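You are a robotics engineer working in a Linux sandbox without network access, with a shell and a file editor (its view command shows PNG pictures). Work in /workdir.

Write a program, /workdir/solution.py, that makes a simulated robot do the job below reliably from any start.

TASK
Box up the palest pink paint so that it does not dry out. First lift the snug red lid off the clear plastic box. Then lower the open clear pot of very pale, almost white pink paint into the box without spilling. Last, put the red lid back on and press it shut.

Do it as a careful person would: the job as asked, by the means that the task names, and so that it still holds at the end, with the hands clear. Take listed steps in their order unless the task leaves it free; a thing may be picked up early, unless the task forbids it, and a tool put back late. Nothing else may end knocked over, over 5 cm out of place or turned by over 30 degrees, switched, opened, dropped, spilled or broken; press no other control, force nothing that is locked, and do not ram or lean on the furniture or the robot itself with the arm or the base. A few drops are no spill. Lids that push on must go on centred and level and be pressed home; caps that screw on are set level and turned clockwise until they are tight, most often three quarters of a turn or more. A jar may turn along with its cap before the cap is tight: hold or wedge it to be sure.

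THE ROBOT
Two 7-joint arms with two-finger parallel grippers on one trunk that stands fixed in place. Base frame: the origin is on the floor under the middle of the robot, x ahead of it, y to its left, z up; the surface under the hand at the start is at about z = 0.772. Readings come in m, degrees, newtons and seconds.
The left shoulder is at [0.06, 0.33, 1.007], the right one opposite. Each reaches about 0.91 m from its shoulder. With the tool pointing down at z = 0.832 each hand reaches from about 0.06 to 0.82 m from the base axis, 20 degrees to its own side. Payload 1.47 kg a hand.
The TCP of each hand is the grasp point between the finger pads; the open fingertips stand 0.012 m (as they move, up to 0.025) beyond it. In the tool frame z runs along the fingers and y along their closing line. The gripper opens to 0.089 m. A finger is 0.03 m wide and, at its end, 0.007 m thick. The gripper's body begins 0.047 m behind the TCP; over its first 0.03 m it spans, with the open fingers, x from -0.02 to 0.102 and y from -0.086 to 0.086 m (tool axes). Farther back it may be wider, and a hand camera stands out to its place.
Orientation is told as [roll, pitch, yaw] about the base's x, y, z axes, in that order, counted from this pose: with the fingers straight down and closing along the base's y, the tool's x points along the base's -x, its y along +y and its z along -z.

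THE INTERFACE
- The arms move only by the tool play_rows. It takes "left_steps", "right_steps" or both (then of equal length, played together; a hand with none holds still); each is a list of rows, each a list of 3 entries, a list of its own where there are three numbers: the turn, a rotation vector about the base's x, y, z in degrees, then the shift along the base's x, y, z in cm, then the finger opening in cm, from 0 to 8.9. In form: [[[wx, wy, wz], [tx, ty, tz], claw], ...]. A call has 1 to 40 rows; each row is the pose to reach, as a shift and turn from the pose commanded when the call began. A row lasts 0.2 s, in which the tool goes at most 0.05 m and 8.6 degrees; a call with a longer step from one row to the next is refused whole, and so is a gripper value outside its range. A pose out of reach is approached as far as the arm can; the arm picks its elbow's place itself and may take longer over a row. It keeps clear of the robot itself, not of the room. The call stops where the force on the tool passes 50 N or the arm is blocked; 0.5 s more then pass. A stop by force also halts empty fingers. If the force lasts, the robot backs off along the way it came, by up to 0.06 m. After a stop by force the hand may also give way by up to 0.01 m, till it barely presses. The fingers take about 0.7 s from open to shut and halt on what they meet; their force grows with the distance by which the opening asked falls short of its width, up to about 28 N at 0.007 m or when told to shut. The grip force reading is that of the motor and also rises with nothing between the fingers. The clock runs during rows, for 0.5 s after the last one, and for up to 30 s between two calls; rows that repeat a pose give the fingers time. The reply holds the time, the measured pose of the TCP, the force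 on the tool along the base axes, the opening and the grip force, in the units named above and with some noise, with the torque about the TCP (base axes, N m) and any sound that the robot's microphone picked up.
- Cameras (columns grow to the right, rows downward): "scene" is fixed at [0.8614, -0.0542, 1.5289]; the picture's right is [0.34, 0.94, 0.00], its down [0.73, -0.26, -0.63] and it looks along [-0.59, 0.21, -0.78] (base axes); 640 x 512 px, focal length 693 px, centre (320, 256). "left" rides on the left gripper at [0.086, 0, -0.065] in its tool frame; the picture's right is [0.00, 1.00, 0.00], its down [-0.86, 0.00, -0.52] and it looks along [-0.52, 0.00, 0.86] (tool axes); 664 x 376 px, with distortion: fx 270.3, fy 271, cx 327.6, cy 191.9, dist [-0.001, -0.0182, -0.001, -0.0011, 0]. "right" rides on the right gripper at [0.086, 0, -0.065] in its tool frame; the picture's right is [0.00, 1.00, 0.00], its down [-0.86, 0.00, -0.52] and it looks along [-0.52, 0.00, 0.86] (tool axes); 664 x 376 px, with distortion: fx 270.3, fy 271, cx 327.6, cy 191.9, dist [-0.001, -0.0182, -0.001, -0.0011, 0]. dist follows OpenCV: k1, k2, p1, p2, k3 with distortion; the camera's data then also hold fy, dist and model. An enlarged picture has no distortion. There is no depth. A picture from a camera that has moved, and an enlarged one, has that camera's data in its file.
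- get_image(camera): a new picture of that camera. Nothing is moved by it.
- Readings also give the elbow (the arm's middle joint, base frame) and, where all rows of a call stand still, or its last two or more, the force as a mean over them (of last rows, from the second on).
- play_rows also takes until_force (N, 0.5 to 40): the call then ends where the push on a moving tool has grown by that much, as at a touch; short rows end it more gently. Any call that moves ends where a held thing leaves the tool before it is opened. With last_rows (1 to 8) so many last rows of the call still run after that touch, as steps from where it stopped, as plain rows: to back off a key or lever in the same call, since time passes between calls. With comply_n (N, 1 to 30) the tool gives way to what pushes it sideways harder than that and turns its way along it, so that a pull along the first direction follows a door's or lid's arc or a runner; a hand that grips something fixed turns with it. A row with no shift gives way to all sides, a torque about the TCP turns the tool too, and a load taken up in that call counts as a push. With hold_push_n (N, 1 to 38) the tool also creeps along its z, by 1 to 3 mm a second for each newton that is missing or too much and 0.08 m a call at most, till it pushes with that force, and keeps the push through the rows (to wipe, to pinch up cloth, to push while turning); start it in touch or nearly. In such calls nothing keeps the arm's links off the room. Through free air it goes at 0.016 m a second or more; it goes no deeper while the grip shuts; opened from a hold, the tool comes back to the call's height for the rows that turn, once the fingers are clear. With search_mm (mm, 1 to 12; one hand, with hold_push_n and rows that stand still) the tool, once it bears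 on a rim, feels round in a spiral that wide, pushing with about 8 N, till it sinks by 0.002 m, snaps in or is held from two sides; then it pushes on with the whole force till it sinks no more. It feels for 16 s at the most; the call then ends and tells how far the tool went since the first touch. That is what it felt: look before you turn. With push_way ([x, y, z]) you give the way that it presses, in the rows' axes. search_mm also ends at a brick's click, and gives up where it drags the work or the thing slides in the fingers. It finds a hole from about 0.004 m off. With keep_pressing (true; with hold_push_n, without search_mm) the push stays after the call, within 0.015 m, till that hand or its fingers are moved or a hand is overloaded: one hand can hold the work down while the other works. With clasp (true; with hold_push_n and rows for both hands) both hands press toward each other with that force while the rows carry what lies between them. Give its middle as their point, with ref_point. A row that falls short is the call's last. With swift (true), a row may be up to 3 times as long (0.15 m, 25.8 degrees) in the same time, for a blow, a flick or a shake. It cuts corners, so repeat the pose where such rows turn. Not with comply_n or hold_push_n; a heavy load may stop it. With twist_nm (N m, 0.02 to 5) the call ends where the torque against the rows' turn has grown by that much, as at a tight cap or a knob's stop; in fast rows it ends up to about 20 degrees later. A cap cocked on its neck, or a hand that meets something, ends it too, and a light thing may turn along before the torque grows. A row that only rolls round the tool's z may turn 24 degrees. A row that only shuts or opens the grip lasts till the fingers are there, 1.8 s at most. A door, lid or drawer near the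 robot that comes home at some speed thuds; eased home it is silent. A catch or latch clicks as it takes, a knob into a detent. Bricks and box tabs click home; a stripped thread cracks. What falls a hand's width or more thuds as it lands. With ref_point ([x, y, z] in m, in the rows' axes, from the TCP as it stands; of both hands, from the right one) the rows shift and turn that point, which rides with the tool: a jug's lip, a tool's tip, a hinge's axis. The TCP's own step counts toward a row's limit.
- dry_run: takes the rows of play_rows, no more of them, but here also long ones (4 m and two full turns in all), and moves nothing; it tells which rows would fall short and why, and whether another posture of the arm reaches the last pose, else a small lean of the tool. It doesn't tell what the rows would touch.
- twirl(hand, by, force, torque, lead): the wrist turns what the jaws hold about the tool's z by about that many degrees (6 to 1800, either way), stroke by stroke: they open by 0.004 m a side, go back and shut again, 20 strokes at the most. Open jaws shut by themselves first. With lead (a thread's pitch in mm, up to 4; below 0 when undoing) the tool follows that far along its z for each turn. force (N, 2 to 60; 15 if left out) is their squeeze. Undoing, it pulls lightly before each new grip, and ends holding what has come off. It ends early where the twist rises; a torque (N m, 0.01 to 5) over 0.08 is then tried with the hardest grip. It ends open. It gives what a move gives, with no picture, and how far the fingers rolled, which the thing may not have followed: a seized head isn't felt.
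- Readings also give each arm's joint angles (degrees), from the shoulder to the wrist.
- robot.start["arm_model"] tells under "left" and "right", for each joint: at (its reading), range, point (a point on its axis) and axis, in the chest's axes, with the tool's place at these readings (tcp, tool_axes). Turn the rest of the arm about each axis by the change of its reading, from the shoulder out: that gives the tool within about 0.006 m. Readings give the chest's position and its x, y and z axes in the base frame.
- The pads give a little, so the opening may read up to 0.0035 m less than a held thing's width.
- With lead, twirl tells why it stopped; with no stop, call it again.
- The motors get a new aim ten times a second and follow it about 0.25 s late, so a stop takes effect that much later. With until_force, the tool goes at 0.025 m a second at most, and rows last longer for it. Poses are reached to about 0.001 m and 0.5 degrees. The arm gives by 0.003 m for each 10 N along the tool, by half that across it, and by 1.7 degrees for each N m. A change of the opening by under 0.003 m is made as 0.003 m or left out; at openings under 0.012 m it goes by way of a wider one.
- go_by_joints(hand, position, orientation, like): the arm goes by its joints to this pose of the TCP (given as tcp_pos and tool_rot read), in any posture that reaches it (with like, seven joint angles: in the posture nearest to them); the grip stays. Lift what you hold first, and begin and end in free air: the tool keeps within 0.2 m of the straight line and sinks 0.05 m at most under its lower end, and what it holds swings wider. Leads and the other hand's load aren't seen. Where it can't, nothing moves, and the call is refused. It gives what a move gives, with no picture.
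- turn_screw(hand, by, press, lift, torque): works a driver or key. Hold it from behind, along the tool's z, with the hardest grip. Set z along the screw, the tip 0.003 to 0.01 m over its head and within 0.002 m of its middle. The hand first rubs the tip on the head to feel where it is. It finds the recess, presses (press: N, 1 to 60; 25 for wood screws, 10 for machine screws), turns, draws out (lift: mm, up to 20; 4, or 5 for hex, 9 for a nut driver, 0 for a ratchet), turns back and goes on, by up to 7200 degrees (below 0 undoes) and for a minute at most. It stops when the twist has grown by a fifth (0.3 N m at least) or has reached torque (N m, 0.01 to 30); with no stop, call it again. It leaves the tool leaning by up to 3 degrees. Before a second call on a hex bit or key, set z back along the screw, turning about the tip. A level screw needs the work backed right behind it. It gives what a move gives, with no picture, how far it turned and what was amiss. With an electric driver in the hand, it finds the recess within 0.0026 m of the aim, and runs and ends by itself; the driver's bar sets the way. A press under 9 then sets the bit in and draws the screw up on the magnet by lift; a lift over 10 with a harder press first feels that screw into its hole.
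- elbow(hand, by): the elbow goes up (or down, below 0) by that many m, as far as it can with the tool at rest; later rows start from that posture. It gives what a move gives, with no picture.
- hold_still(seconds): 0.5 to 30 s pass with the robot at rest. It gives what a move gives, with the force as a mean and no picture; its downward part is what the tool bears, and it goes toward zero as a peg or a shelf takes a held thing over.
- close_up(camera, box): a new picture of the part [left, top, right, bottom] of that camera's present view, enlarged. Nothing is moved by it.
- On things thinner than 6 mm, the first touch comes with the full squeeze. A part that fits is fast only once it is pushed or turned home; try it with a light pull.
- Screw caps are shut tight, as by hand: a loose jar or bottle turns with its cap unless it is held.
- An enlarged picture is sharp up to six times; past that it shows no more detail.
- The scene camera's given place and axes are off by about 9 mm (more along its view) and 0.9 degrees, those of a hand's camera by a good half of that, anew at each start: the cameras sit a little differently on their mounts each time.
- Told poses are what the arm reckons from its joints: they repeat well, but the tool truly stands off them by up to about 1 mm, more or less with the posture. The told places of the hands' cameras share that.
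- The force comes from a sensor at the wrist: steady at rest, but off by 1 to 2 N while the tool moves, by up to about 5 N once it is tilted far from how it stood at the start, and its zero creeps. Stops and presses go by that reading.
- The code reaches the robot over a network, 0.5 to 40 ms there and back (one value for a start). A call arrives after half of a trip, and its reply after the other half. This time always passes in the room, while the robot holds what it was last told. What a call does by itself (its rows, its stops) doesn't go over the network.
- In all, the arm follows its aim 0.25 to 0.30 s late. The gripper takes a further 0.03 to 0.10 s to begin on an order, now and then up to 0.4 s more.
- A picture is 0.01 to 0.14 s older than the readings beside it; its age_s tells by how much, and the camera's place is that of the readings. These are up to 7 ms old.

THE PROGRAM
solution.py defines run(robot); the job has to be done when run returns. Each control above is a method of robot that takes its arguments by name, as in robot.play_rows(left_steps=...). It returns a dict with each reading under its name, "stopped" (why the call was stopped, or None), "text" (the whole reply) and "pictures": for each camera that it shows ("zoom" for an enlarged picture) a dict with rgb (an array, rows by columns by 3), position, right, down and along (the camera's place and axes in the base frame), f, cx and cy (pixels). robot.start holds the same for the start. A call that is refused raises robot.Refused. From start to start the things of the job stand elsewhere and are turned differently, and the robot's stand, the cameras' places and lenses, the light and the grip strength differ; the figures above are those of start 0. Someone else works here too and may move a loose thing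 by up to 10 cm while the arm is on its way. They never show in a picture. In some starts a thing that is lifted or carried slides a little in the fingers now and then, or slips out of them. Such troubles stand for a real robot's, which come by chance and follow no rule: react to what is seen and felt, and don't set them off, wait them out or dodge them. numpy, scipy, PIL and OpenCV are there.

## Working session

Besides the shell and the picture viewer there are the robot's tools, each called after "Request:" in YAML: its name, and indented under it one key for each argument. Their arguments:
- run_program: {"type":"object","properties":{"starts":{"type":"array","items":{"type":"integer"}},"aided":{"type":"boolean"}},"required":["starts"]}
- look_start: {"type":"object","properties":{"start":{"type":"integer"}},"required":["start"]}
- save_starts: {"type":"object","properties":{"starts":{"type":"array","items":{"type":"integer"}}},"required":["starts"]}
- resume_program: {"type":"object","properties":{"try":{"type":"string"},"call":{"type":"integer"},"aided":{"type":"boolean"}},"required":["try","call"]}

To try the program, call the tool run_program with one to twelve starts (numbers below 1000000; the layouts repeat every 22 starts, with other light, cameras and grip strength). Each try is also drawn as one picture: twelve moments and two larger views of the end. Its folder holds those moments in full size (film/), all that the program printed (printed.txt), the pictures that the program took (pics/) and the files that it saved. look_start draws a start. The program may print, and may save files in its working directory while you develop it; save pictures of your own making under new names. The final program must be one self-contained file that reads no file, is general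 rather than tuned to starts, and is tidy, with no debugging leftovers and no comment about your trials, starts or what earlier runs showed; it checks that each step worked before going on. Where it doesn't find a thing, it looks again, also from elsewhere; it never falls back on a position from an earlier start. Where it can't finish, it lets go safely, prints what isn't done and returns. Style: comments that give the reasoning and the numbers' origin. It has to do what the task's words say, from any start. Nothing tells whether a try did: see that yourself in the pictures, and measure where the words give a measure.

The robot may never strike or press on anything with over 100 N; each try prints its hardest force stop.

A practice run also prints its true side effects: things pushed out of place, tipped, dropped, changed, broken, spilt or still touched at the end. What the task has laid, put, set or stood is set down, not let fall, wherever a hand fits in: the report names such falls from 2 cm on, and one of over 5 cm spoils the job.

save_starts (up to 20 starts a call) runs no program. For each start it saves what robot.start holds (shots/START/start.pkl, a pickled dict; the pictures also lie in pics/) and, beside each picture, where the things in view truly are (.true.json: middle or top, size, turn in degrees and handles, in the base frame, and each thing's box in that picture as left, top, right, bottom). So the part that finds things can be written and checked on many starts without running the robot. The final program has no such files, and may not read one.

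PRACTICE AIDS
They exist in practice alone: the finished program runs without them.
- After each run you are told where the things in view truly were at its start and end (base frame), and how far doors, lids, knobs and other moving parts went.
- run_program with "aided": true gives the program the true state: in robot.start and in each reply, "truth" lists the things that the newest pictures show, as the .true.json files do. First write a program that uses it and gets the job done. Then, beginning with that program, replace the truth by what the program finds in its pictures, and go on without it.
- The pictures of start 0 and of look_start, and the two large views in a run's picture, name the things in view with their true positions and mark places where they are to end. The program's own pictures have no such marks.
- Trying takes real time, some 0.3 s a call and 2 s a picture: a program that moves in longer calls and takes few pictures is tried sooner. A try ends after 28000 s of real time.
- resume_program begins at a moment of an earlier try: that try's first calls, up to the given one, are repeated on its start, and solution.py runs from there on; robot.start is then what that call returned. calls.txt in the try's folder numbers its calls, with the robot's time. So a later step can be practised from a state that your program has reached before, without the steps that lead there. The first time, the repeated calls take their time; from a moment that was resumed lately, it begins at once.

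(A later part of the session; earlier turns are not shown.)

View /tmp/m.png

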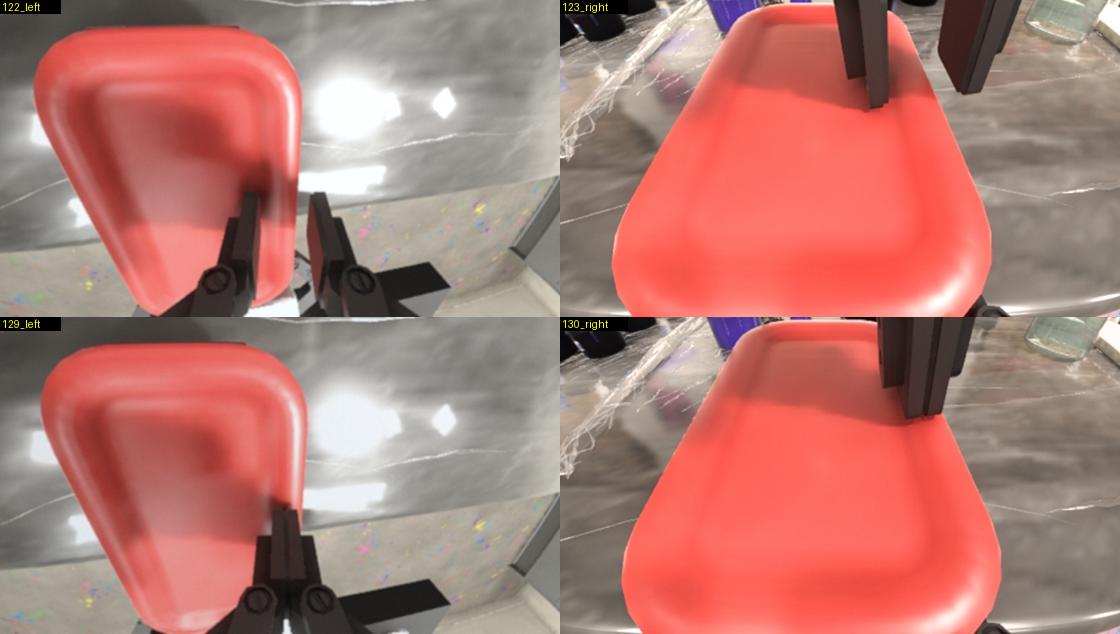

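```bash
cd /workdir && md5sum solution.py dev/final_v2.py && wc -l solution.py src/*.py && cat build.sh && cat src/c_job.py
```

```text
72974683fa7c792b41bb01c78704059f  solution.py
72974683fa7c792b41bb01c78704059f  dev/final_v2.py
   964 solution.py
   297 src/a_vision.py
   119 src/b_hand.py
   548 src/c_job.py
    15 src/x_b.py
    13 src/x_bias.py
    18 src/x_c.py
    23 src/x_drop.py
    10 src/x_exp.py
    55 src/x_move.py
     9 src/x_res.py
    16 src/x_slide.py
    18 src/x_step.py
    71 src/z_dev.py
  2176 total
#!/bin/bash
# build.sh [extra dev parts...]
cd /workdir/src; cat a_vision.py b_hand.py c_job.py "$@" > ../solution.py; python3 -c "import ast;ast.parse(open('../solution.py').read())"


# ------------------------------------------------------------------------------------- the job

class Unfinished(Exception):
    """A step failed for good."""


# The holder's poses in the box's frame. It comes in 22 degrees above the level, which keeps its body
# off the table, and takes the side walls 27 mm above the table, below the lid's skirt.
HOLD_HIGH = pose(-0.120, 0, 0.0885, pitch=68, yaw=180)
HOLD_NEAR = pose(-0.112, 0, -0.0135, pitch=68, yaw=180)
HOLD = pose(-0.060, 0, -0.0325, pitch=68, yaw=180)
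HOLD_POSTURE = [57, -5, 6, 150, -97, 57, 140]   # elbow out and wrist bent, so that it can go straight in

# The lid is wider than the jaws open, so the worker pinches its raised border (12 mm wide, 4 mm high)
# on a long side. Nearly shut fingers end 25.5 mm beyond the TCP; the lid's sunken top is at 4.5 mm.
BORDER_Y = 0.043
FINGERS_ON_LID_Z = 0.030
ASTRIDE = 2.4               # cm: leaves 6 mm on either side of the border
LID_LIFT = 0.024            # the lid's far flap reaches 19 mm below the box's rim
PARK_Y = 0.135              # leaves 4 cm between lid and box, room for a finger
CARRY_Z = LID_ON_BOX_Z + LID_LIFT + FINGERS_ON_LID_Z

POT_GRIP_Z = TABLE_Z + 0.033    # above the pot's centre of gravity, below its lip
# The pot can slide 41 mm down before its lip leaves the fingertips, and hang 7 mm lower still if it tilts.
# Carried this high, it passes over the box's 61 mm rim even then.
POT_CARRY_Z = POT_GRIP_Z + 0.11


class Job:
    def __init__(self, robot):
        self.robot = robot
        self.hands = [Hand(robot, 'left'), Hand(robot, 'right')]
        self.worker, self.holder = self.hands
        self.box = self.lid = self.pot = self.box_at_first = None
        self.held_at = None     # while the box is held: the pose in which the holder gripped it
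        self.lid_is_shut = True

    # Finding things

    def scene(self):
        return View(self.robot.get_image(camera='scene')['pictures']['scene'], Camera())

    def overviews(self):
        """Ever more pictures of the table; the waiting arms may hide it from the scene camera."""
        yield self.scene()
        for y in (0.1, 0.25):
            for hand in self.hands:
                view = hand.look_at(pose(0.55, hand.side * y, 0.92), yaw=0, pitch=0)
                hand.stand_aside()
                yield view

    def spot_box(self):
        """Get both arms out of the way and find the lid roughly. Other red things don't fit its outline."""
        for hand in sorted(self.hands, key=lambda hand: -hand.side * hand.aim[1]):
            hand.stand_aside()
        for view in self.overviews():
            found = find_lid(view, ON_BOX)
            if found and found.support[0] > 0.7:
                self.lid = level(found.pose, LID_ON_BOX_Z)
                return
        raise Unfinished('no red lid is to be seen')

    def calibrate(self, hand):
        """See the shut lid from three sides, which tells its place and the camera's mount error apart."""
        for _ in range(3):
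            views, places = [], []
            for yaw, pitch, aside in ((0, 0, 0.05), (90, 0, 0), (180, 20, 0)):
                views.append(hand.look_at(self.lid, hand.side * yaw, pitch, hand.side * aside))
                found = find_lid(views[-1], ON_BOX)
                if found:
                    self.lid = level(found.pose, LID_ON_BOX_Z)
                    places.append(self.lid)
            if places:
                found = fit(LID, views, np.median(places, 0), STANDING, reach=48, camera=hand.camera)
                if found.support.min() > 0.6:
                    self.lid = found.pose
                    return views
            hand.camera.error = pose()      # the views disagree: the box may have been moved meanwhile
        raise Unfinished(f'the {hand.name} camera gives no steady sight of the lid')

    def survey(self):
        """Find lid and pot, and make the hand that is nearer to the pot the worker."""
        self.spot_box()
        views = []
        for hand in self.hands:
            views += self.calibrate(hand)
            hand.stand_aside()
        self.box_at_first = self.lid
        self.pot = find_paint(views, self.lid, 0.5, witnesses=2)
        for hand in self.hands:
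            if self.pot is None:
                self.pot = self.search_pot(hand, self.lid + pose(0.05, hand.side * 0.15), 0.4)
                hand.stand_aside()
        if self.pot is None:
            raise Unfinished('no pot of almost white paint is to be seen')
        if self.pot[1] < 0:
            self.holder, self.worker = self.hands

    def search_pot(self, hand, near, within):
        """Look round a place from more and more sides and from higher up, till two views agree on the pot."""
        views = []
        for yaw, pitch, rise in ((60, 0, 0.03), (120, 15, 0.03), (180, 20, 0.08), (0, 0, 0.1)):
            views.append(hand.look_at(pose(near[0], near[1], PAINT_Z + rise), hand.side * yaw, pitch))
            found = find_paint(views, near, within, witnesses=2)
            if found is not None:
                return found
        return None

    def locate_lid(self, hand):
        """Look down on where the lid was last seen, and follow it up if it lies elsewhere."""
        beside = iter((0.12, -0.24, 0.12))
        for aside in (0, 0, 0.04, -0.04, 0.02, -0.02):      # glare lies elsewhere in each view
            aimed = level(self.lid, max(self.lid[2], 0.81))
            found = find_lid(hand.look_at(aimed, aside=aside)) or find_lid(self.scene())
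            if found is None:
                self.lid = aimed + pose(y=next(beside, 0))
                continue
            self.lid = found.pose
            self.lid[2] = np.clip(self.lid[2], LID_ON_TABLE_Z - 0.005, LID_ON_BOX_Z + 0.04)
            if found.support[0] > 0.65 and apart(self.lid, aimed) < 0.03 and max(found.doubt[:3]) < 0.001:
                return
        raise Unfinished('the lid is lost from sight')

    def lid_still_there(self, hand):
        """Refine the lid's pose from a new picture; False if it no longer lies where it did."""
        if self.lid_is_shut:
            found = fit(LID, [hand.look()], level(self.lid, LID_ON_BOX_Z), STANDING)
        else:
            found = fit(LID, [hand.look()], self.lid, LOOSE)
        if found.support[0] < 0.6 or apart(found.pose, self.lid) > 0.006:
            return False
        self.lid = found.pose
        return True

    def measure_box(self):
        """Refine the open box's pose from its rim in the holder's picture."""
        found = fit(RIM, [self.holder.look()], self.box, pose(0.005, 0.005, 0.001, 0.3, 0.3, 3))
        if found.support[0] > 0.7:
            self.box = found.pose

    # Holding the box

    def hold_box(self):
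        """Grip the shut box by its near end, checking at each stop that it still stands there."""
        holder = self.holder
        for _ in range(4):
            self.locate_lid(holder)
            self.lid = level(self.lid, LID_ON_BOX_Z)
            holder.swing(at_height(compose(self.lid, HOLD_HIGH), 1.0), HOLD_POSTURE)
            if all(holder.go(compose(self.lid, stop)) and self.lid_still_there(holder)
                   for stop in (HOLD_HIGH, HOLD_NEAR)):
                if self.grip_box(self.lid) and self.lid_still_there(holder):
                    self.box = self.lid
                    return
                self.release_box()
            holder.stand_aside()
        raise Unfinished('the box could not be gripped')

    def grip_box(self, box):
        """Go in from close by and shut the fingers. True if they have the box, which is 79 mm wide there."""
        holder = self.holder
        arrived = holder.go(compose(box, HOLD_NEAR), compose(box, HOLD), step=0.01, until_force=4)
        self.held_at = holder.aim
        return arrived and abs(holder.grip(SHUT) - 0.079) < 0.005

    def release_box(self):
        """Open the holder and draw it back the way it came."""
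        holder = self.holder
        holder.grip(OPEN)
        holder.go(*[compose(holder.aim, relative(HOLD, stop)) for stop in (HOLD_NEAR, HOLD_HIGH)], step=0.02)
        self.held_at = None

    def make_room(self):
        """Slide the box away from a lid that lies so near that no finger fits between them."""
        side = self.worker.side
        gap = -side * relative(self.box, compose(self.lid, pose(y=side * BORDER_Y)))[1]
        missing = PARK_Y - BORDER_Y - gap
        if self.held_at is not None and gap > 0 and missing > 0.01:
            self.holder.go(self.holder.aim + pose(y=side * missing), step=0.008)
            self.box = self.box + pose(y=side * missing)
            self.measure_box()

    def tie_cameras(self):
        """Make the holder's camera agree with the worker's on the shut lid.

        Each arm has its own error of about a millimetre, as much as the lid has play on the box.
        From here on all poses are the worker's, and the holder's camera is a fixed one among them.
        """
        worker = self.worker
        views = [worker.look_at(self.lid)]
        # Nearly the pose in which the lid will be brought back, and it shows the whole lid.
        worker.go(compose(self.lid, pose(0, worker.side * BORDER_Y, 0.07, yaw=180)), opening=ASTRIDE)
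        views += [worker.look(), self.holder.look()]
        found = fit(LID, views[1:2], level(self.lid, LID_ON_BOX_Z), STANDING, reach=32)
        tied = fit(LID, views[2:], found.pose, FIXED, reach=32, camera=self.holder.camera)
        if min(found.support[0], tied.support[0]) < 0.5:
            raise Unfinished('the two hand cameras disagree about the lid')
        self.box = self.lid = found.pose
        pot = find_paint(views, self.pot, 0.13)
        self.pot = self.pot if pot is None else pot

    # Moving the lid

    def lid_lies_on_table(self):
        return self.lid[2] < LID_ON_TABLE_Z + 0.008

    def lid_leans(self):
        """Askew on the rim, the lid slants by up to 15 degrees; with one side on the table, by about 45."""
        return tilt(self.lid) > 15

    def has_lid(self):
        """The border is 12 mm wide, and 21 mm across its diagonal."""
        return self.worker.opening == SHUT and 0.007 < self.worker.width() < 0.023

    def drop_grip(self):
        """Open the fingers just off the lid's border and draw them up."""
        self.worker.grip(ASTRIDE - 0.2)
        self.worker.shift(0.03, step=0.015)

    def over_border(self, along, side):
        """The tool's pose astride a long side of the lid, that far from its middle."""
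        if self.lid_leans():
            # Upright fingers take the high edge across its diagonal, 6 mm deep, and partly right it as they shut.
            edge = compose(self.lid, pose(along, side * BORDER_Y))
            return level(edge, edge[2] + 0.021) + pose(yaw=180)
        return compose(self.lid, pose(along, side * BORDER_Y, FINGERS_ON_LID_Z, yaw=180))

    def pinch_lid(self):
        """Take the lid by its border from wherever it lies. False if that failed and it must be found anew."""
        worker = self.worker
        offset = relative(self.box, self.lid)[1]
        side = worker.side
        if self.lid_leans():
            side = np.sign(self.lid[3])
        elif self.lid_lies_on_table():
            self.make_room()
        elif abs(offset) > 0.005:
            side = -np.sign(offset)     # the other side overhangs the box and would tip at a touch
        # A loose lid hangs best from its middle; a shut one is pulled nearer to the holder, for less leverage.
        for along in (-0.03,) if self.lid_is_shut else (0.0, -0.025, -0.045):
            if worker.reaches(self.over_border(along, side) + pose(z=0.075)):
                break
        else:
            self.fetch_lid()
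            return False
        hover = self.over_border(along, side) + pose(z=0.05)
        if not (worker.travel(hover, opening=ASTRIDE + 0.8 * self.lid_leans()) and self.lid_still_there(worker)):
            return False
        grip = self.over_border(along, side)
        worker.go(grip + pose(z=0.009))
        # The fingers feel for the top of a lid that lies flat; a leaning one would give way.
        if self.lid_leans():
            worker.touch(grip, 2.2)
        elif not worker.touch(grip - pose(z=0.008), 2.2):
            return False
        worker.pinch()
        if not self.has_lid():
            self.drop_grip()
            return False
        if self.lid_leans():
            self.lid = compose(worker.aim, relative(pose(along, side * BORDER_Y, FINGERS_ON_LID_Z, yaw=180), pose()))
        return True

    def pull_lid_off(self):
        """Pull the pinched lid straight up while the holder presses the box down with 12 N. True if it came off."""
        worker, holder = self.worker, self.holder
        standing, box_width = holder.aim, holder.width()
        idle = holder.read('ft_force')[2]
        holder.shift(-0.004, step=0.002, rest=1)
        holder.shift(-0.0005 * np.clip(12 - (holder.read('ft_force')[2] - idle), 0, 10), step=0.002, rest=1)
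        worker.shift(LID_LIFT, step=0.003)
        self.lid = self.lid + pose(z=LID_LIFT)
        popped = worker.heard('pop')
        holder.go(standing)
        if abs(holder.width() - box_width) > 0.003:
            raise Unfinished('the box slid in the holding hand')
        self.lid_is_shut = not (popped or (self.has_lid() and worker.read('ft_force')[2] > -4))
        return not self.lid_is_shut

    def parking_place(self, grip):
        """Beside the box: on the lid's side if it is off already, else in reach, clear of the pot and off the edge."""
        def drawback(spot):
            # The lid's half size and the pot's radius add up to 119 x 83 mm; the fingers want 60 mm more.
            clearance = np.linalg.norm(np.maximum(abs(relative(spot, self.pot)[:2]) - [0.119, 0.083], 0))
            tool = at_height(compose(spot, grip), CARRY_Z)
            beyond_reach = apart(tool, self.worker.drawn_in(tool))
            return clearance < 0.005, max(0.06 - clearance, 0) + beyond_reach + 0.2 * apart(spot, self.box_at_first)
        spots = [compose(level(self.box, LID_ON_TABLE_Z), pose(y=y)) for y in (PARK_Y, -PARK_Y)]
        # As far ahead as the box first stood, there is table under it. Its far flap lifts that end by 3.3 degrees.
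        spots = [compose(spot, pose(self.box_at_first[0] - spot[0], pitch=-3.3)) for spot in spots]
        if abs(relative(self.box, self.lid)[1]) > 0.055:
            return min(spots, key=lambda spot: apart(spot, self.lid))
        return min(spots, key=drawback)

    def park_lid(self):
        """Lay the pinched lid beside the box; a push of 5 N lays a slightly drooping one flat."""
        worker = self.worker
        grip = relative(self.lid, worker.aim)
        spot = self.parking_place(grip)
        down = compose(spot, grip)
        if worker.width() > 0.018:
            # Held across the diagonal, it lands on its low edge and lies down 3 cm toward the fingers.
            down[1] -= 0.03 * np.sign(grip[1])
        if self.has_lid():
            worker.go(at_height(worker.aim, CARRY_Z), at_height(down, CARRY_Z), step=0.025)
        if self.has_lid():
            self.lid = spot
            worker.touch(at_height(worker.aim, down[2] - 0.006), 5, step=0.004)
        self.drop_grip()

    def fetch_lid(self):
        """Have the holder leave the box for a moment and bring back a lid that is beyond the worker's reach."""
        worker, holder = self.worker, self.holder
        if self.lid_is_shut or self.held_at is None:
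            raise Unfinished('the lid lies out of reach')
        worker.stand_aside()
        self.release_box()
        holder.stand_aside()
        self.worker, self.holder = holder, worker
        self.locate_lid(holder)
        if self.pinch_lid():
            self.park_lid()
        holder.stand_aside()
        self.worker, self.holder = worker, holder
        holder.swing(at_height(compose(self.box, HOLD_HIGH), 1.0), HOLD_POSTURE)
        holder.go(compose(self.box, HOLD_HIGH), compose(self.box, HOLD_NEAR), opening=OPEN)
        if not self.grip_box(self.box):
            self.release_box()
            raise Unfinished('the open box could not be gripped again')
        self.measure_box()

    def take_lid_off(self):
        """Pull the lid off and lay it down, taking it anew if it slips, till it is seen lying on the table."""
        for _ in range(7):
            if self.pinch_lid():
                if not self.lid_is_shut or self.pull_lid_off():
                    self.park_lid()
                else:
                    self.drop_grip()
            self.locate_lid(self.worker)
            self.lid_is_shut &= apart(self.lid, self.box) < 0.005 and self.lid[2] < self.box[2] + 0.006
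            if self.lid_lies_on_table():
                self.measure_box()
                return
        raise Unfinished('the lid would not come off the box')

    def align_lid(self, grip, height):
        """Bring the held lid level and centred to that height over its seat; it may have slid in the pinch.

        Takes and gives the tool's pose in the lid's frame.
        """
        worker = self.worker
        target = compose(self.box, pose(z=height))
        for _ in range(4):
            worker.go(compose(target, grip), step=0.025)
            if not self.has_lid():
                break
            found = fit(LID, [worker.look(), self.holder.look()], target, LOOSE, reach=32)
            seen_grip = relative(found.pose, worker.measured())
            if found.support.max() < 0.3 or tilt(seen_grip) > 20:    # the fingers hide up to half of the outline
                break
            grip = seen_grip
            # The arm itself misses its aim by up to 1 mm and half a degree.
            error = relative(target, found.pose)
            if max(abs(error[:2])) < 0.001 and abs(error[2]) < 0.002 and tilt(error) < 1.5 and abs(error[5]) < 0.7:
                break
        return grip

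    def lay_lid_on(self):
        """One go at carrying the pinched lid to the box and laying it into its seat."""
        worker = self.worker
        grip = relative(self.lid, worker.aim)
        worker.go(at_height(worker.aim, CARRY_Z), step=0.025)
        # First all clear, then with the skirt 3 mm over the rim.
        for height in (LID_LIFT + 0.004, 0.013):
            if self.has_lid():
                grip = self.align_lid(grip, height)
        if self.has_lid():
            # Until it is pressed, the lid rests 2 mm above its seat.
            self.lid = compose(self.box, pose(z=0.004))
            worker.touch(compose(self.lid, grip), 3, step=0.003)
        self.drop_grip()

    def lid_lies_in_seat(self):
        """With its skirt round the rim the lid lies level and 2 mm high; on top of the rim, 5 mm or more."""
        found = fit(LID, [self.worker.look(), self.holder.look()], compose(self.box, pose(z=0.002)), LOOSE)
        error = relative(self.box, found.pose)
        if found.support.max() < 0.6 or max(abs(error[:2])) > 0.003:
            return False
        self.lid = found.pose
        if tilt(error) > 1.8:
            # Its high side has caught on the rim, so the next go aims further that way, by the lid's play of 1 mm.
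            uphill = -rotation(error[3:])[:2, 2]
            self.box = compose(self.box, pose(*(0.001 * uphill / np.linalg.norm(uphill))))
            return False
        return error[2] < 0.0038

    def press_lid(self):
        """Press on the middle with the shut fingertips, harder and harder, till the lid snaps home."""
        worker = self.worker
        middle = compose(self.box, pose(z=FINGERS_ON_LID_Z, yaw=180))
        worker.go(middle + pose(z=0.025), opening=SHUT, rest=3)
        worker.go(middle + pose(z=0.009))
        idle = worker.read('ft_force')[2]
        snapped = False
        if worker.touch(middle - pose(z=0.006), 2.5):
            # Arm, box and lid give by 0.65 mm a newton; the robot itself stops at 50 N.
            for _ in range(12):
                room = 46 - (worker.read('ft_force')[2] - idle)
                if snapped or room < 2:
                    break
                worker.shift(-0.0005 * min(room, 10), step=0.002, rest=1)
                snapped = worker.heard('snap')
        worker.go(middle + pose(z=0.04), step=0.01)
        found = fit(LID, [worker.look(), self.holder.look()], self.box, LOOSE)
        self.lid = found.pose
        self.lid_is_shut = snapped or (found.support.max() > 0.6 and relative(self.box, self.lid)[2] < 0.0008)

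    def put_lid_on(self):
        """Lay the lid on till it lies in its seat, and only then press it; a leaning one is laid flat first."""
        self.measure_box()
        for _ in range(10):
            self.locate_lid(self.worker)
            leaned = self.lid_leans()
            if not self.pinch_lid():
                continue
            if leaned:
                self.park_lid()
                continue
            self.lay_lid_on()
            if self.lid_lies_in_seat():
                self.press_lid()
                if self.lid_is_shut:
                    return
        raise Unfinished('the lid would not snap shut')

    # Moving the pot

    def grip_pot(self, dazzled):
        """Grip the pot from above, with the fingers passing along the box. False if it must be found anew."""
        worker = self.worker
        beside = relative(self.box, self.pot)
        yaw = self.box[5] + (worker.side * 90 if abs(beside[1]) > 0.09 and beside[0] < 0.13 else 180)

        def over_pot(z):
            return pose(self.pot[0], self.pot[1], z, pitch=pitch, yaw=yaw)

        # A tool that leans back toward the robot reaches farther.
        for pitch in (0, 15, 28):
            if worker.reaches(over_pot(CLEAR_Z + 0.01), over_pot(POT_GRIP_Z)):
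                break
        # The second look is with the fingertips 3 cm over the pot, as late as can be.
        for z, move in ((CLEAR_Z + 0.01, worker.travel), (POT_GRIP_Z + 0.065, worker.go)):
            if not move(over_pot(z), opening=OPEN):
                return False
            seen = find_paint([worker.look()], self.pot, 0.006)
            if seen is not None:
                self.pot = seen
            elif not dazzled:
                return False
        if worker.go(over_pot(POT_GRIP_Z + 0.04), over_pot(POT_GRIP_Z), step=0.01, until_force=4):
            worker.grip(SHUT)
            if self.has_pot():
                return True
        worker.grip(OPEN)
        return False

    def has_pot(self):
        return self.worker.opening == SHUT and 0.055 < self.worker.width() < 0.072     # it tapers from 68 mm

    def set_pot_down(self):
        """Lower the pot till it stands. False if it meets nothing, or something as high as the box's rim.

        A pot that has slid in the fingers lands early. But one that only rubs a wall feels the same,
        so an early touch counts only if the pot then sinks no further.
        """
        worker = self.worker
        for _ in range(8):
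            before = worker.aim[2]
            touched = worker.touch(at_height(worker.aim, POT_GRIP_Z - 0.008), 3, step=0.006)
            early = worker.aim[2] - POT_GRIP_Z      # 4 mm on the box's floor, and 60 mm or more on its rim
            if not (touched and self.has_pot()) or early > 0.055:
                break
            if early < 0.012 or before - worker.aim[2] < 0.002:
                return True
        return False

    def lower_pot_in(self):
        """Carry the gripped pot upright and slowly over the rim. True if it was felt to land on the box's floor."""
        worker = self.worker
        lifted = at_height(worker.aim, POT_CARRY_Z)
        # The fingers go along the box, where they have room, and 12 mm away from the holder.
        spot = compose(self.box, pose(0.012))
        above = pose(*spot[:2], POT_CARRY_Z, pitch=lifted[4], yaw=spot[5] + worker.side * 90)
        landed = worker.go(lifted, above, step=0.012, turn=4.5) and self.set_pot_down()
        if self.has_pot() and not landed:   # caught on something: back to where it stood
            worker.go(at_height(worker.aim, POT_CARRY_Z), lifted, step=0.012, turn=4.5)
            self.set_pot_down()
        worker.grip(8.2)
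        worker.shift(0.06, step=0.02)
        return landed

    def put_pot_in(self):
        """Go on till the pot is felt to land in the box or is seen there, and search for it if it has moved."""
        worker = self.worker
        dazzled = False
        for _ in range(6):
            landed = self.grip_pot(dazzled) and self.lower_pot_in()
            worker.go(worker.drawn_in(at_height(worker.aim, 0.96)))
            if landed or find_paint([worker.look(), self.holder.look()], self.box, 0.04, PAINT_Z + 0.004) is not None:
                return
            found = self.search_pot(worker, self.pot, 0.25)
            if found is None:
                raise Unfinished('the pot is not to be seen standing upright')
            # If it stands where it did, only glare can have hidden it from straight above.
            dazzled = apart(found, self.pot) < 0.005
            self.pot = found
        raise Unfinished('the pot could not be put into the box')

    # The end

    def let_go(self):
        """Set down what the worker may still hold, and take both hands away."""
        worker = self.worker
        if self.has_lid() or self.has_pot():
            worker.touch(at_height(worker.aim, POT_GRIP_Z - 0.005), 2.5, step=0.004)
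            worker.grip(min(OPEN, 100 * worker.width() + 1.2))
        worker.stand_aside()
        if self.held_at is not None:
            self.holder.go(self.held_at, step=0.008)    # takes the box back, if it was slid aside
            self.release_box()


def run(robot):
    job = Job(robot)
    steps = [('find the box and the pot', job.survey), ('hold the box', job.hold_box),
             ('find the lid with the other hand', job.tie_cameras), ('lift the lid off', job.take_lid_off),
             ('lower the pot into the box', job.put_pot_in), ('put the lid on and press it shut', job.put_lid_on)]
    try:
        while steps:
            steps[0][1]()
            steps.pop(0)
        print('Done: the pot is in the box and the lid is shut.')
    except (Unfinished, robot.Refused) as reason:
        print(f'Stopped: {reason}. Not done: {"; ".join(name for name, _ in steps)}.')
    job.let_go()
```

```bash
cd /workdir && cat src/b_hand.py && cat src/z_dev.py src/x_drop.py src/x_bias.py src/x_res.py
```

```text
# -------------------------------------------------------------------------------------- moving

OPEN, SHUT = 8.9, 0.0       # finger openings in cm
CLEAR_Z = 0.92              # with the TCP this high, the fingertips pass over everything on the table


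class Hand:
    """One arm with its gripper and camera."""

    def __init__(self, robot, name):
        self.robot, self.name = robot, name
        self.side = 1 if name == 'left' else -1
        self.camera = Camera()
        self.opening = OPEN
        self.reply = robot.start
        # Rows count from the pose last commanded, so that is tracked; the measured one lags by a millimetre.
        self.aim = self.measured()

    def read(self, what):
        return np.array(self.reply[f'{self.name}_{what}'])

    def measured(self):
        return self.unwound(np.r_[self.read('tcp_pos'), self.read('tool_rot')])

    def width(self):
        return float(self.read('gripper_width'))

    def heard(self, sound):
        return sound in str(self.reply.get('heard', ''))

    def unwound(self, target):
        """The pose with its yaw in the one turn that the wrist can make: -50 to 310 degrees to its own side."""
        return np.r_[target[:5], self.side * ((self.side * target[5] + 50) % 360 - 50)]

    def path(self, stops, step, turn):
        poses = [self.aim]
        for stop in map(self.unwound, stops):
            way = stop - poses[-1]
            count = int(np.ceil(max(np.linalg.norm(way[:3]) / step, np.linalg.norm(way[3:]) / turn, 1)))
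            poses += list(np.linspace(poses[-1], stop, count + 1)[1:])
        return poses[1:]

    def rows(self, poses):
        back = rotation(self.aim[3:]).T
        return {f'{self.name}_steps': [
            [Rotation.from_matrix(rotation(row[3:]) @ back).as_rotvec(degrees=True).tolist(),
             (100 * (row[:3] - self.aim[:3])).tolist(), self.opening] for row in poses]}

    def go(self, *stops, opening=None, step=0.04, turn=7.5, rest=0, **options):
        """Move through the poses by step m and turn degrees a row (0.05 and 8.6 at most). False if cut short."""
        self.opening = self.opening if opening is None else opening
        poses = self.path(stops, step, turn)
        poses += poses[-1:] * rest
        # A call's rotation vectors must stay under half a turn, which 23 rows do.
        for part in np.array_split(poses, np.ceil(len(poses) / 23)):
            self.reply = self.robot.play_rows(**self.rows(part), **options)
            if self.reply['stopped'] or any('out of reach' in key for key in self.reply):
                self.aim = self.measured()
                return False
            self.aim = part[-1]
        return True

    def shift(self, rise, **options):
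        return self.go(self.aim + pose(z=rise), **options)

    def drawn_in(self, target):
        """The pose, moved toward the shoulder if its wrist would be over 0.71 m from it, the arm's stretch."""
        shoulder = [0.06, self.side * 0.33, 1.007]
        wrist = place(np.array([0, 0, 0.26]), target) - shoulder     # by the arm's model, 0.26 m behind the TCP
        excess = 1 - np.sqrt(0.71 ** 2 - wrist[2] ** 2) / np.hypot(*wrist[:2])
        return target - pose(*(wrist[:2] * max(excess, 0)))

    def travel(self, target, **options):
        """Go up, across and down, clear of the things on the table."""
        z = max(CLEAR_Z, min(self.aim[2], target[2]))
        corners = [self.drawn_in(at_height(end, z)) for end in (self.aim, target) if end[2] < z - 0.005]
        return self.go(*corners, target, **options)

    def touch(self, target, force, step=0.002):
        """Creep toward the pose till something pushes back; the sensor errs by up to 2 N. False if nothing does."""
        return not self.go(target, step=step, until_force=force) and 'force' in (self.reply['stopped'] or '')

    def grip(self, opening):
        self.go(self.aim, opening=opening, rest=1)
        return self.width()

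    def pinch(self):
        """Shut by 3.5 mm at a time, so that a slanting edge between the fingers is not wedged aside with a jolt."""
        for opening in np.arange(self.opening - 0.35, 0.9, -0.35):
            self.grip(float(opening))
        return self.grip(SHUT)

    def reaches(self, *stops):
        return 'every row is in reach' in self.robot.dry_run(**self.rows(self.path(stops, 0.3, 45)))

    def swing(self, target, posture):
        """Go to a high pose by the joints, to arrive near that posture. The tool may sag by 0.05 m on the way."""
        if self.aim[2] < 0.98:
            self.go(self.drawn_in(at_height(self.aim, 1.0)))
        try:
            self.reply = self.robot.go_by_joints(hand=self.name, position=target[:3].tolist(),
                                                 orientation=target[3:].tolist(), like=posture)
            self.aim = self.measured()
        except self.robot.Refused:
            self.go(target)

    def stand_aside(self):
        """Wait high on the hand's own side, with every joint far from its ends."""
        self.swing(pose(0.5, self.side * 0.36, 1.05, yaw=self.side * 90), [20, 10, -20, 100, 5, 70, -90])

    def look(self):
        return View(self.robot.get_image(camera=self.name)['pictures'][self.name], self.camera)

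    def look_at(self, thing, yaw=180, pitch=15, aside=0.0):
        """Look from 0.17 m above, where a thing of the lid's size lies between fingers and picture's edge."""
        self.travel(self.drawn_in(compose(pose(*thing[:3], pitch=pitch, yaw=yaw), pose(-0.02, aside, 0.17))))
        return self.look()


# ================================================================= development harness
import pickle as _pk, sys as _sys
np.set_printoptions(suppress=True, linewidth=200)
_LOG, _K, _T = [], {}, [0.0]
def _f(p): return 'None' if p is None else '[' + ' '.join('%.1f' % v for v in np.r_[np.array(p[:3]) * 1000, p[3:]]) + ']'
def _who():
    f = _sys._getframe(2); out = []
    while f is not None:
        if isinstance(f.f_locals.get('self'), Job) and not f.f_code.co_name.startswith(('<', '_')): out.append(f.f_code.co_name)
        f = f.f_back
    return out[0] if out else '-'
_OUT = []
def _p(*a): _OUT.append(' '.join(str(x) for x in a))
_STATES, _JOB = {}, []
_init = Job.__init__
def _init2(self, robot): _init(self, robot); _JOB[:] = [self]
Job.__init__ = _init2
def _snap(n):
    if _JOB:
        import copy; j = _JOB[0]
        _STATES[n] = copy.deepcopy(dict({k: v for k, v in vars(j).items() if k not in ('robot', 'hands', 'worker', 'holder')}, worker=j.worker.name,
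            hands={h.name: (h.aim, h.opening, h.camera.error) for h in j.hands}))
def restore(robot, run, n):
    st = dict(_pk.load(open('/workdir/runs/%s/states.pkl' % run, 'rb'))[n]); job = Job(robot); H = st.pop('hands'); w = st.pop('worker')
    for h in job.hands: h.aim, h.opening, h.camera.error = H[h.name]
    if w == 'right': job.holder, job.worker = job.hands
    vars(job).update(st); return job
class _Robot:
    def __init__(s, r): s.r = r; s.start = r.start; s.Refused = r.Refused; s.n = 0; s.up(r.start)
    def up(s, rep):
        for t in rep.get('truth') or []:
            if t['name'] in ('lid', 'odds box', 'pot of pale pink paint'):
                o = _K.get(t['name'])
                if o is None or np.linalg.norm(np.array(o['centre']) - t['centre']) > 0.0025 or abs(o['yaw'] - t['yaw']) > 1 or abs(o['tilt'] - t['tilt']) > 1:
                    _p('        TRUE', t['name'][:3], t['centre'], 'yaw', t['yaw'], 'tilt', t['tilt']); _K[t['name']] = t
    def __getattr__(s, name):
        def call(**kw):
            _snap(s.n); s.n += 1; who = _who()
            try: rep = getattr(s.r, name)(**kw)
            except s.Refused as e: _p(s.n, 'REFUSED', name, e); raise
            _T[0] = rep.get('time_s', _T[0])
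            if name == 'get_image':
                c = kw['camera']; _LOG.append(dict(n=s.n, tag=who, cam=c, pic=rep['pictures'][c], truth=rep.get('truth'), known=dict(_K), rd={k: v for k, v in rep.items() if k not in ('pictures', 'truth')}))
            elif name != 'dry_run':
                h = kw.get('hand') or ('left' if 'left_steps' in kw else 'right')
                _p('%3d %5.1f %s %s' % (s.n, _T[0], who, h[0]), _f(rep[h + '_tcp_pos'] + rep[h + '_tool_rot']), 'F', rep[h + '_ft_force'], 'w', rep[h + '_gripper_width'],
                   'STOP ' + rep['stopped'][:45] if rep['stopped'] else '', 'SHORT %s' % rep[h + '_joint angles'] if any('out of reach' in k for k in rep) else '', 'HEARD ' + str(rep['heard']) if rep.get('heard') else '',
                   rep[h + '_joint angles'] if name == 'go_by_joints' else '')
            s.up(rep); return rep
        return call
_fit, _find_lid, _find_paint, _quiet = fit, find_lid, find_paint, [0]
def fit(shape, views, guess, spread, reach=16, camera=None):
    f = _fit(shape, views, guess, spread, reach, camera)
    if not _quiet[0]: _p('      fit', _who(), len(_LOG) - 1, 'LID' if shape is LID else 'RIM' if shape is RIM else 'PAINT', _f(f.pose), 'vs guess', _f(relative(guess, f.pose)), np.round(f.support, 2), 'cam ' + _f(camera.error) if camera else '')
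    return f
def find_lid(view, *a):
    _quiet[0] = 1; f = _find_lid(view, *a); _quiet[0] = 0
    _p('      find_lid', _who(), len(_LOG) - 1, f and (_f(f.pose), round(float(f.support[0]), 2), _f(f.doubt))); return f
def find_paint(views, *a, **k):
    f = _find_paint(views, *a, **k)
    _p('      paint', _who(), len(_LOG) - 1, _f(f))
    return f
_run = run
def run(robot):
    try: _run(_Robot(robot))
    except Exception:
        import traceback; _p(traceback.format_exc()); print(traceback.format_exc()[-900:])
    finally:
        open('trace.txt', 'w').write('\n'.join(_OUT) + '\n'); _pk.dump(_LOG, open('log.pkl', 'wb')); _pk.dump(_STATES, open('states.pkl', 'wb')); print('t', _T[0])

# ---- injected lid drops
_rng = [None]; _left = dict(A=1, B=2)
_run0 = _run
def _run(robot):
    _rng[0] = np.random.default_rng(int(abs(robot.start['left_tcp_pos'][0]) * 1e4 + abs(robot.start['right_tcp_pos'][1]) * 1e6)); _run0(robot)
def _drop(job, side, phase):
    w = job.worker; r = _rng[0]; _left[phase] -= 1
    off = r.uniform(0.015, 0.115); grip = relative(job.lid, w.aim)
    t = compose(compose(job.box, pose(r.uniform(-.004, .008), side * off, LID_LIFT + 0.002, yaw=r.uniform(-4, 4))), grip)
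    w.go(at_height(w.aim, t[2]), t, step=0.025)
    w.grip(4.0); w.shift(0.01); w.grip(SHUT)
    _p('   INJECT', phase, 'off %.3f' % off, _K['lid']['centre'], _K['lid']['tilt'])
_park, _lay = Job.park_lid, Job.lay_lid_on
def park_lid(self):
    if _left['A'] and self.has_lid(): _drop(self, np.sign(relative(self.box, self.parking_place(relative(self.lid, self.worker.aim)))[1]), 'A')
    _park(self)
def lay_lid_on(self):
    off = relative(self.box, self.lid)[1]
    if _left['B'] and self.has_lid() and abs(off) > 0.1:
        _drop(self, np.sign(off), 'B'); self.drop_grip(); return
    _lay(self)
Job.park_lid, Job.lay_lid_on = park_lid, lay_lid_on

# ---- staged error in the box's place before the first lay
_lay0, _bias = Job.lay_lid_on, []
_run0 = _run
def _run(robot):
    r = np.random.default_rng(int(abs(robot.start['left_tcp_pos'][0]) * 1e4 + abs(robot.start['right_tcp_pos'][1]) * 1e6))
    _bias[:] = [[(0, 0.0018), (0, -0.0025), (-0.002, 0.001), (0.0025, 0)][r.integers(4)]]; _run0(robot)
def lay_lid_on(self):
    if _bias:
        x, y = _bias.pop(); self.box = self.box + pose(x, self.worker.side * y); _p('   INJECT bias', x, y, self.worker.name)
    _p('      BOX', _f(self.box))
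    return _lay0(self)
Job.lay_lid_on = lay_lid_on

def _run(robot):
    w = Hand(robot, 'left'); w.opening = ASTRIDE
    print(_f(w.aim), [(t['name'], t['centre'], t['yaw'], t['tilt']) for t in robot.start['truth'] if t['name'] in ('lid', 'odds box')])
    w.touch(w.aim - pose(z=0.017), 2.2)
    w.look(); robot.get_image(camera='right')
    w.pinch()
    w.look(); robot.get_image(camera='right')
    print('\n'.join(_OUT))
```

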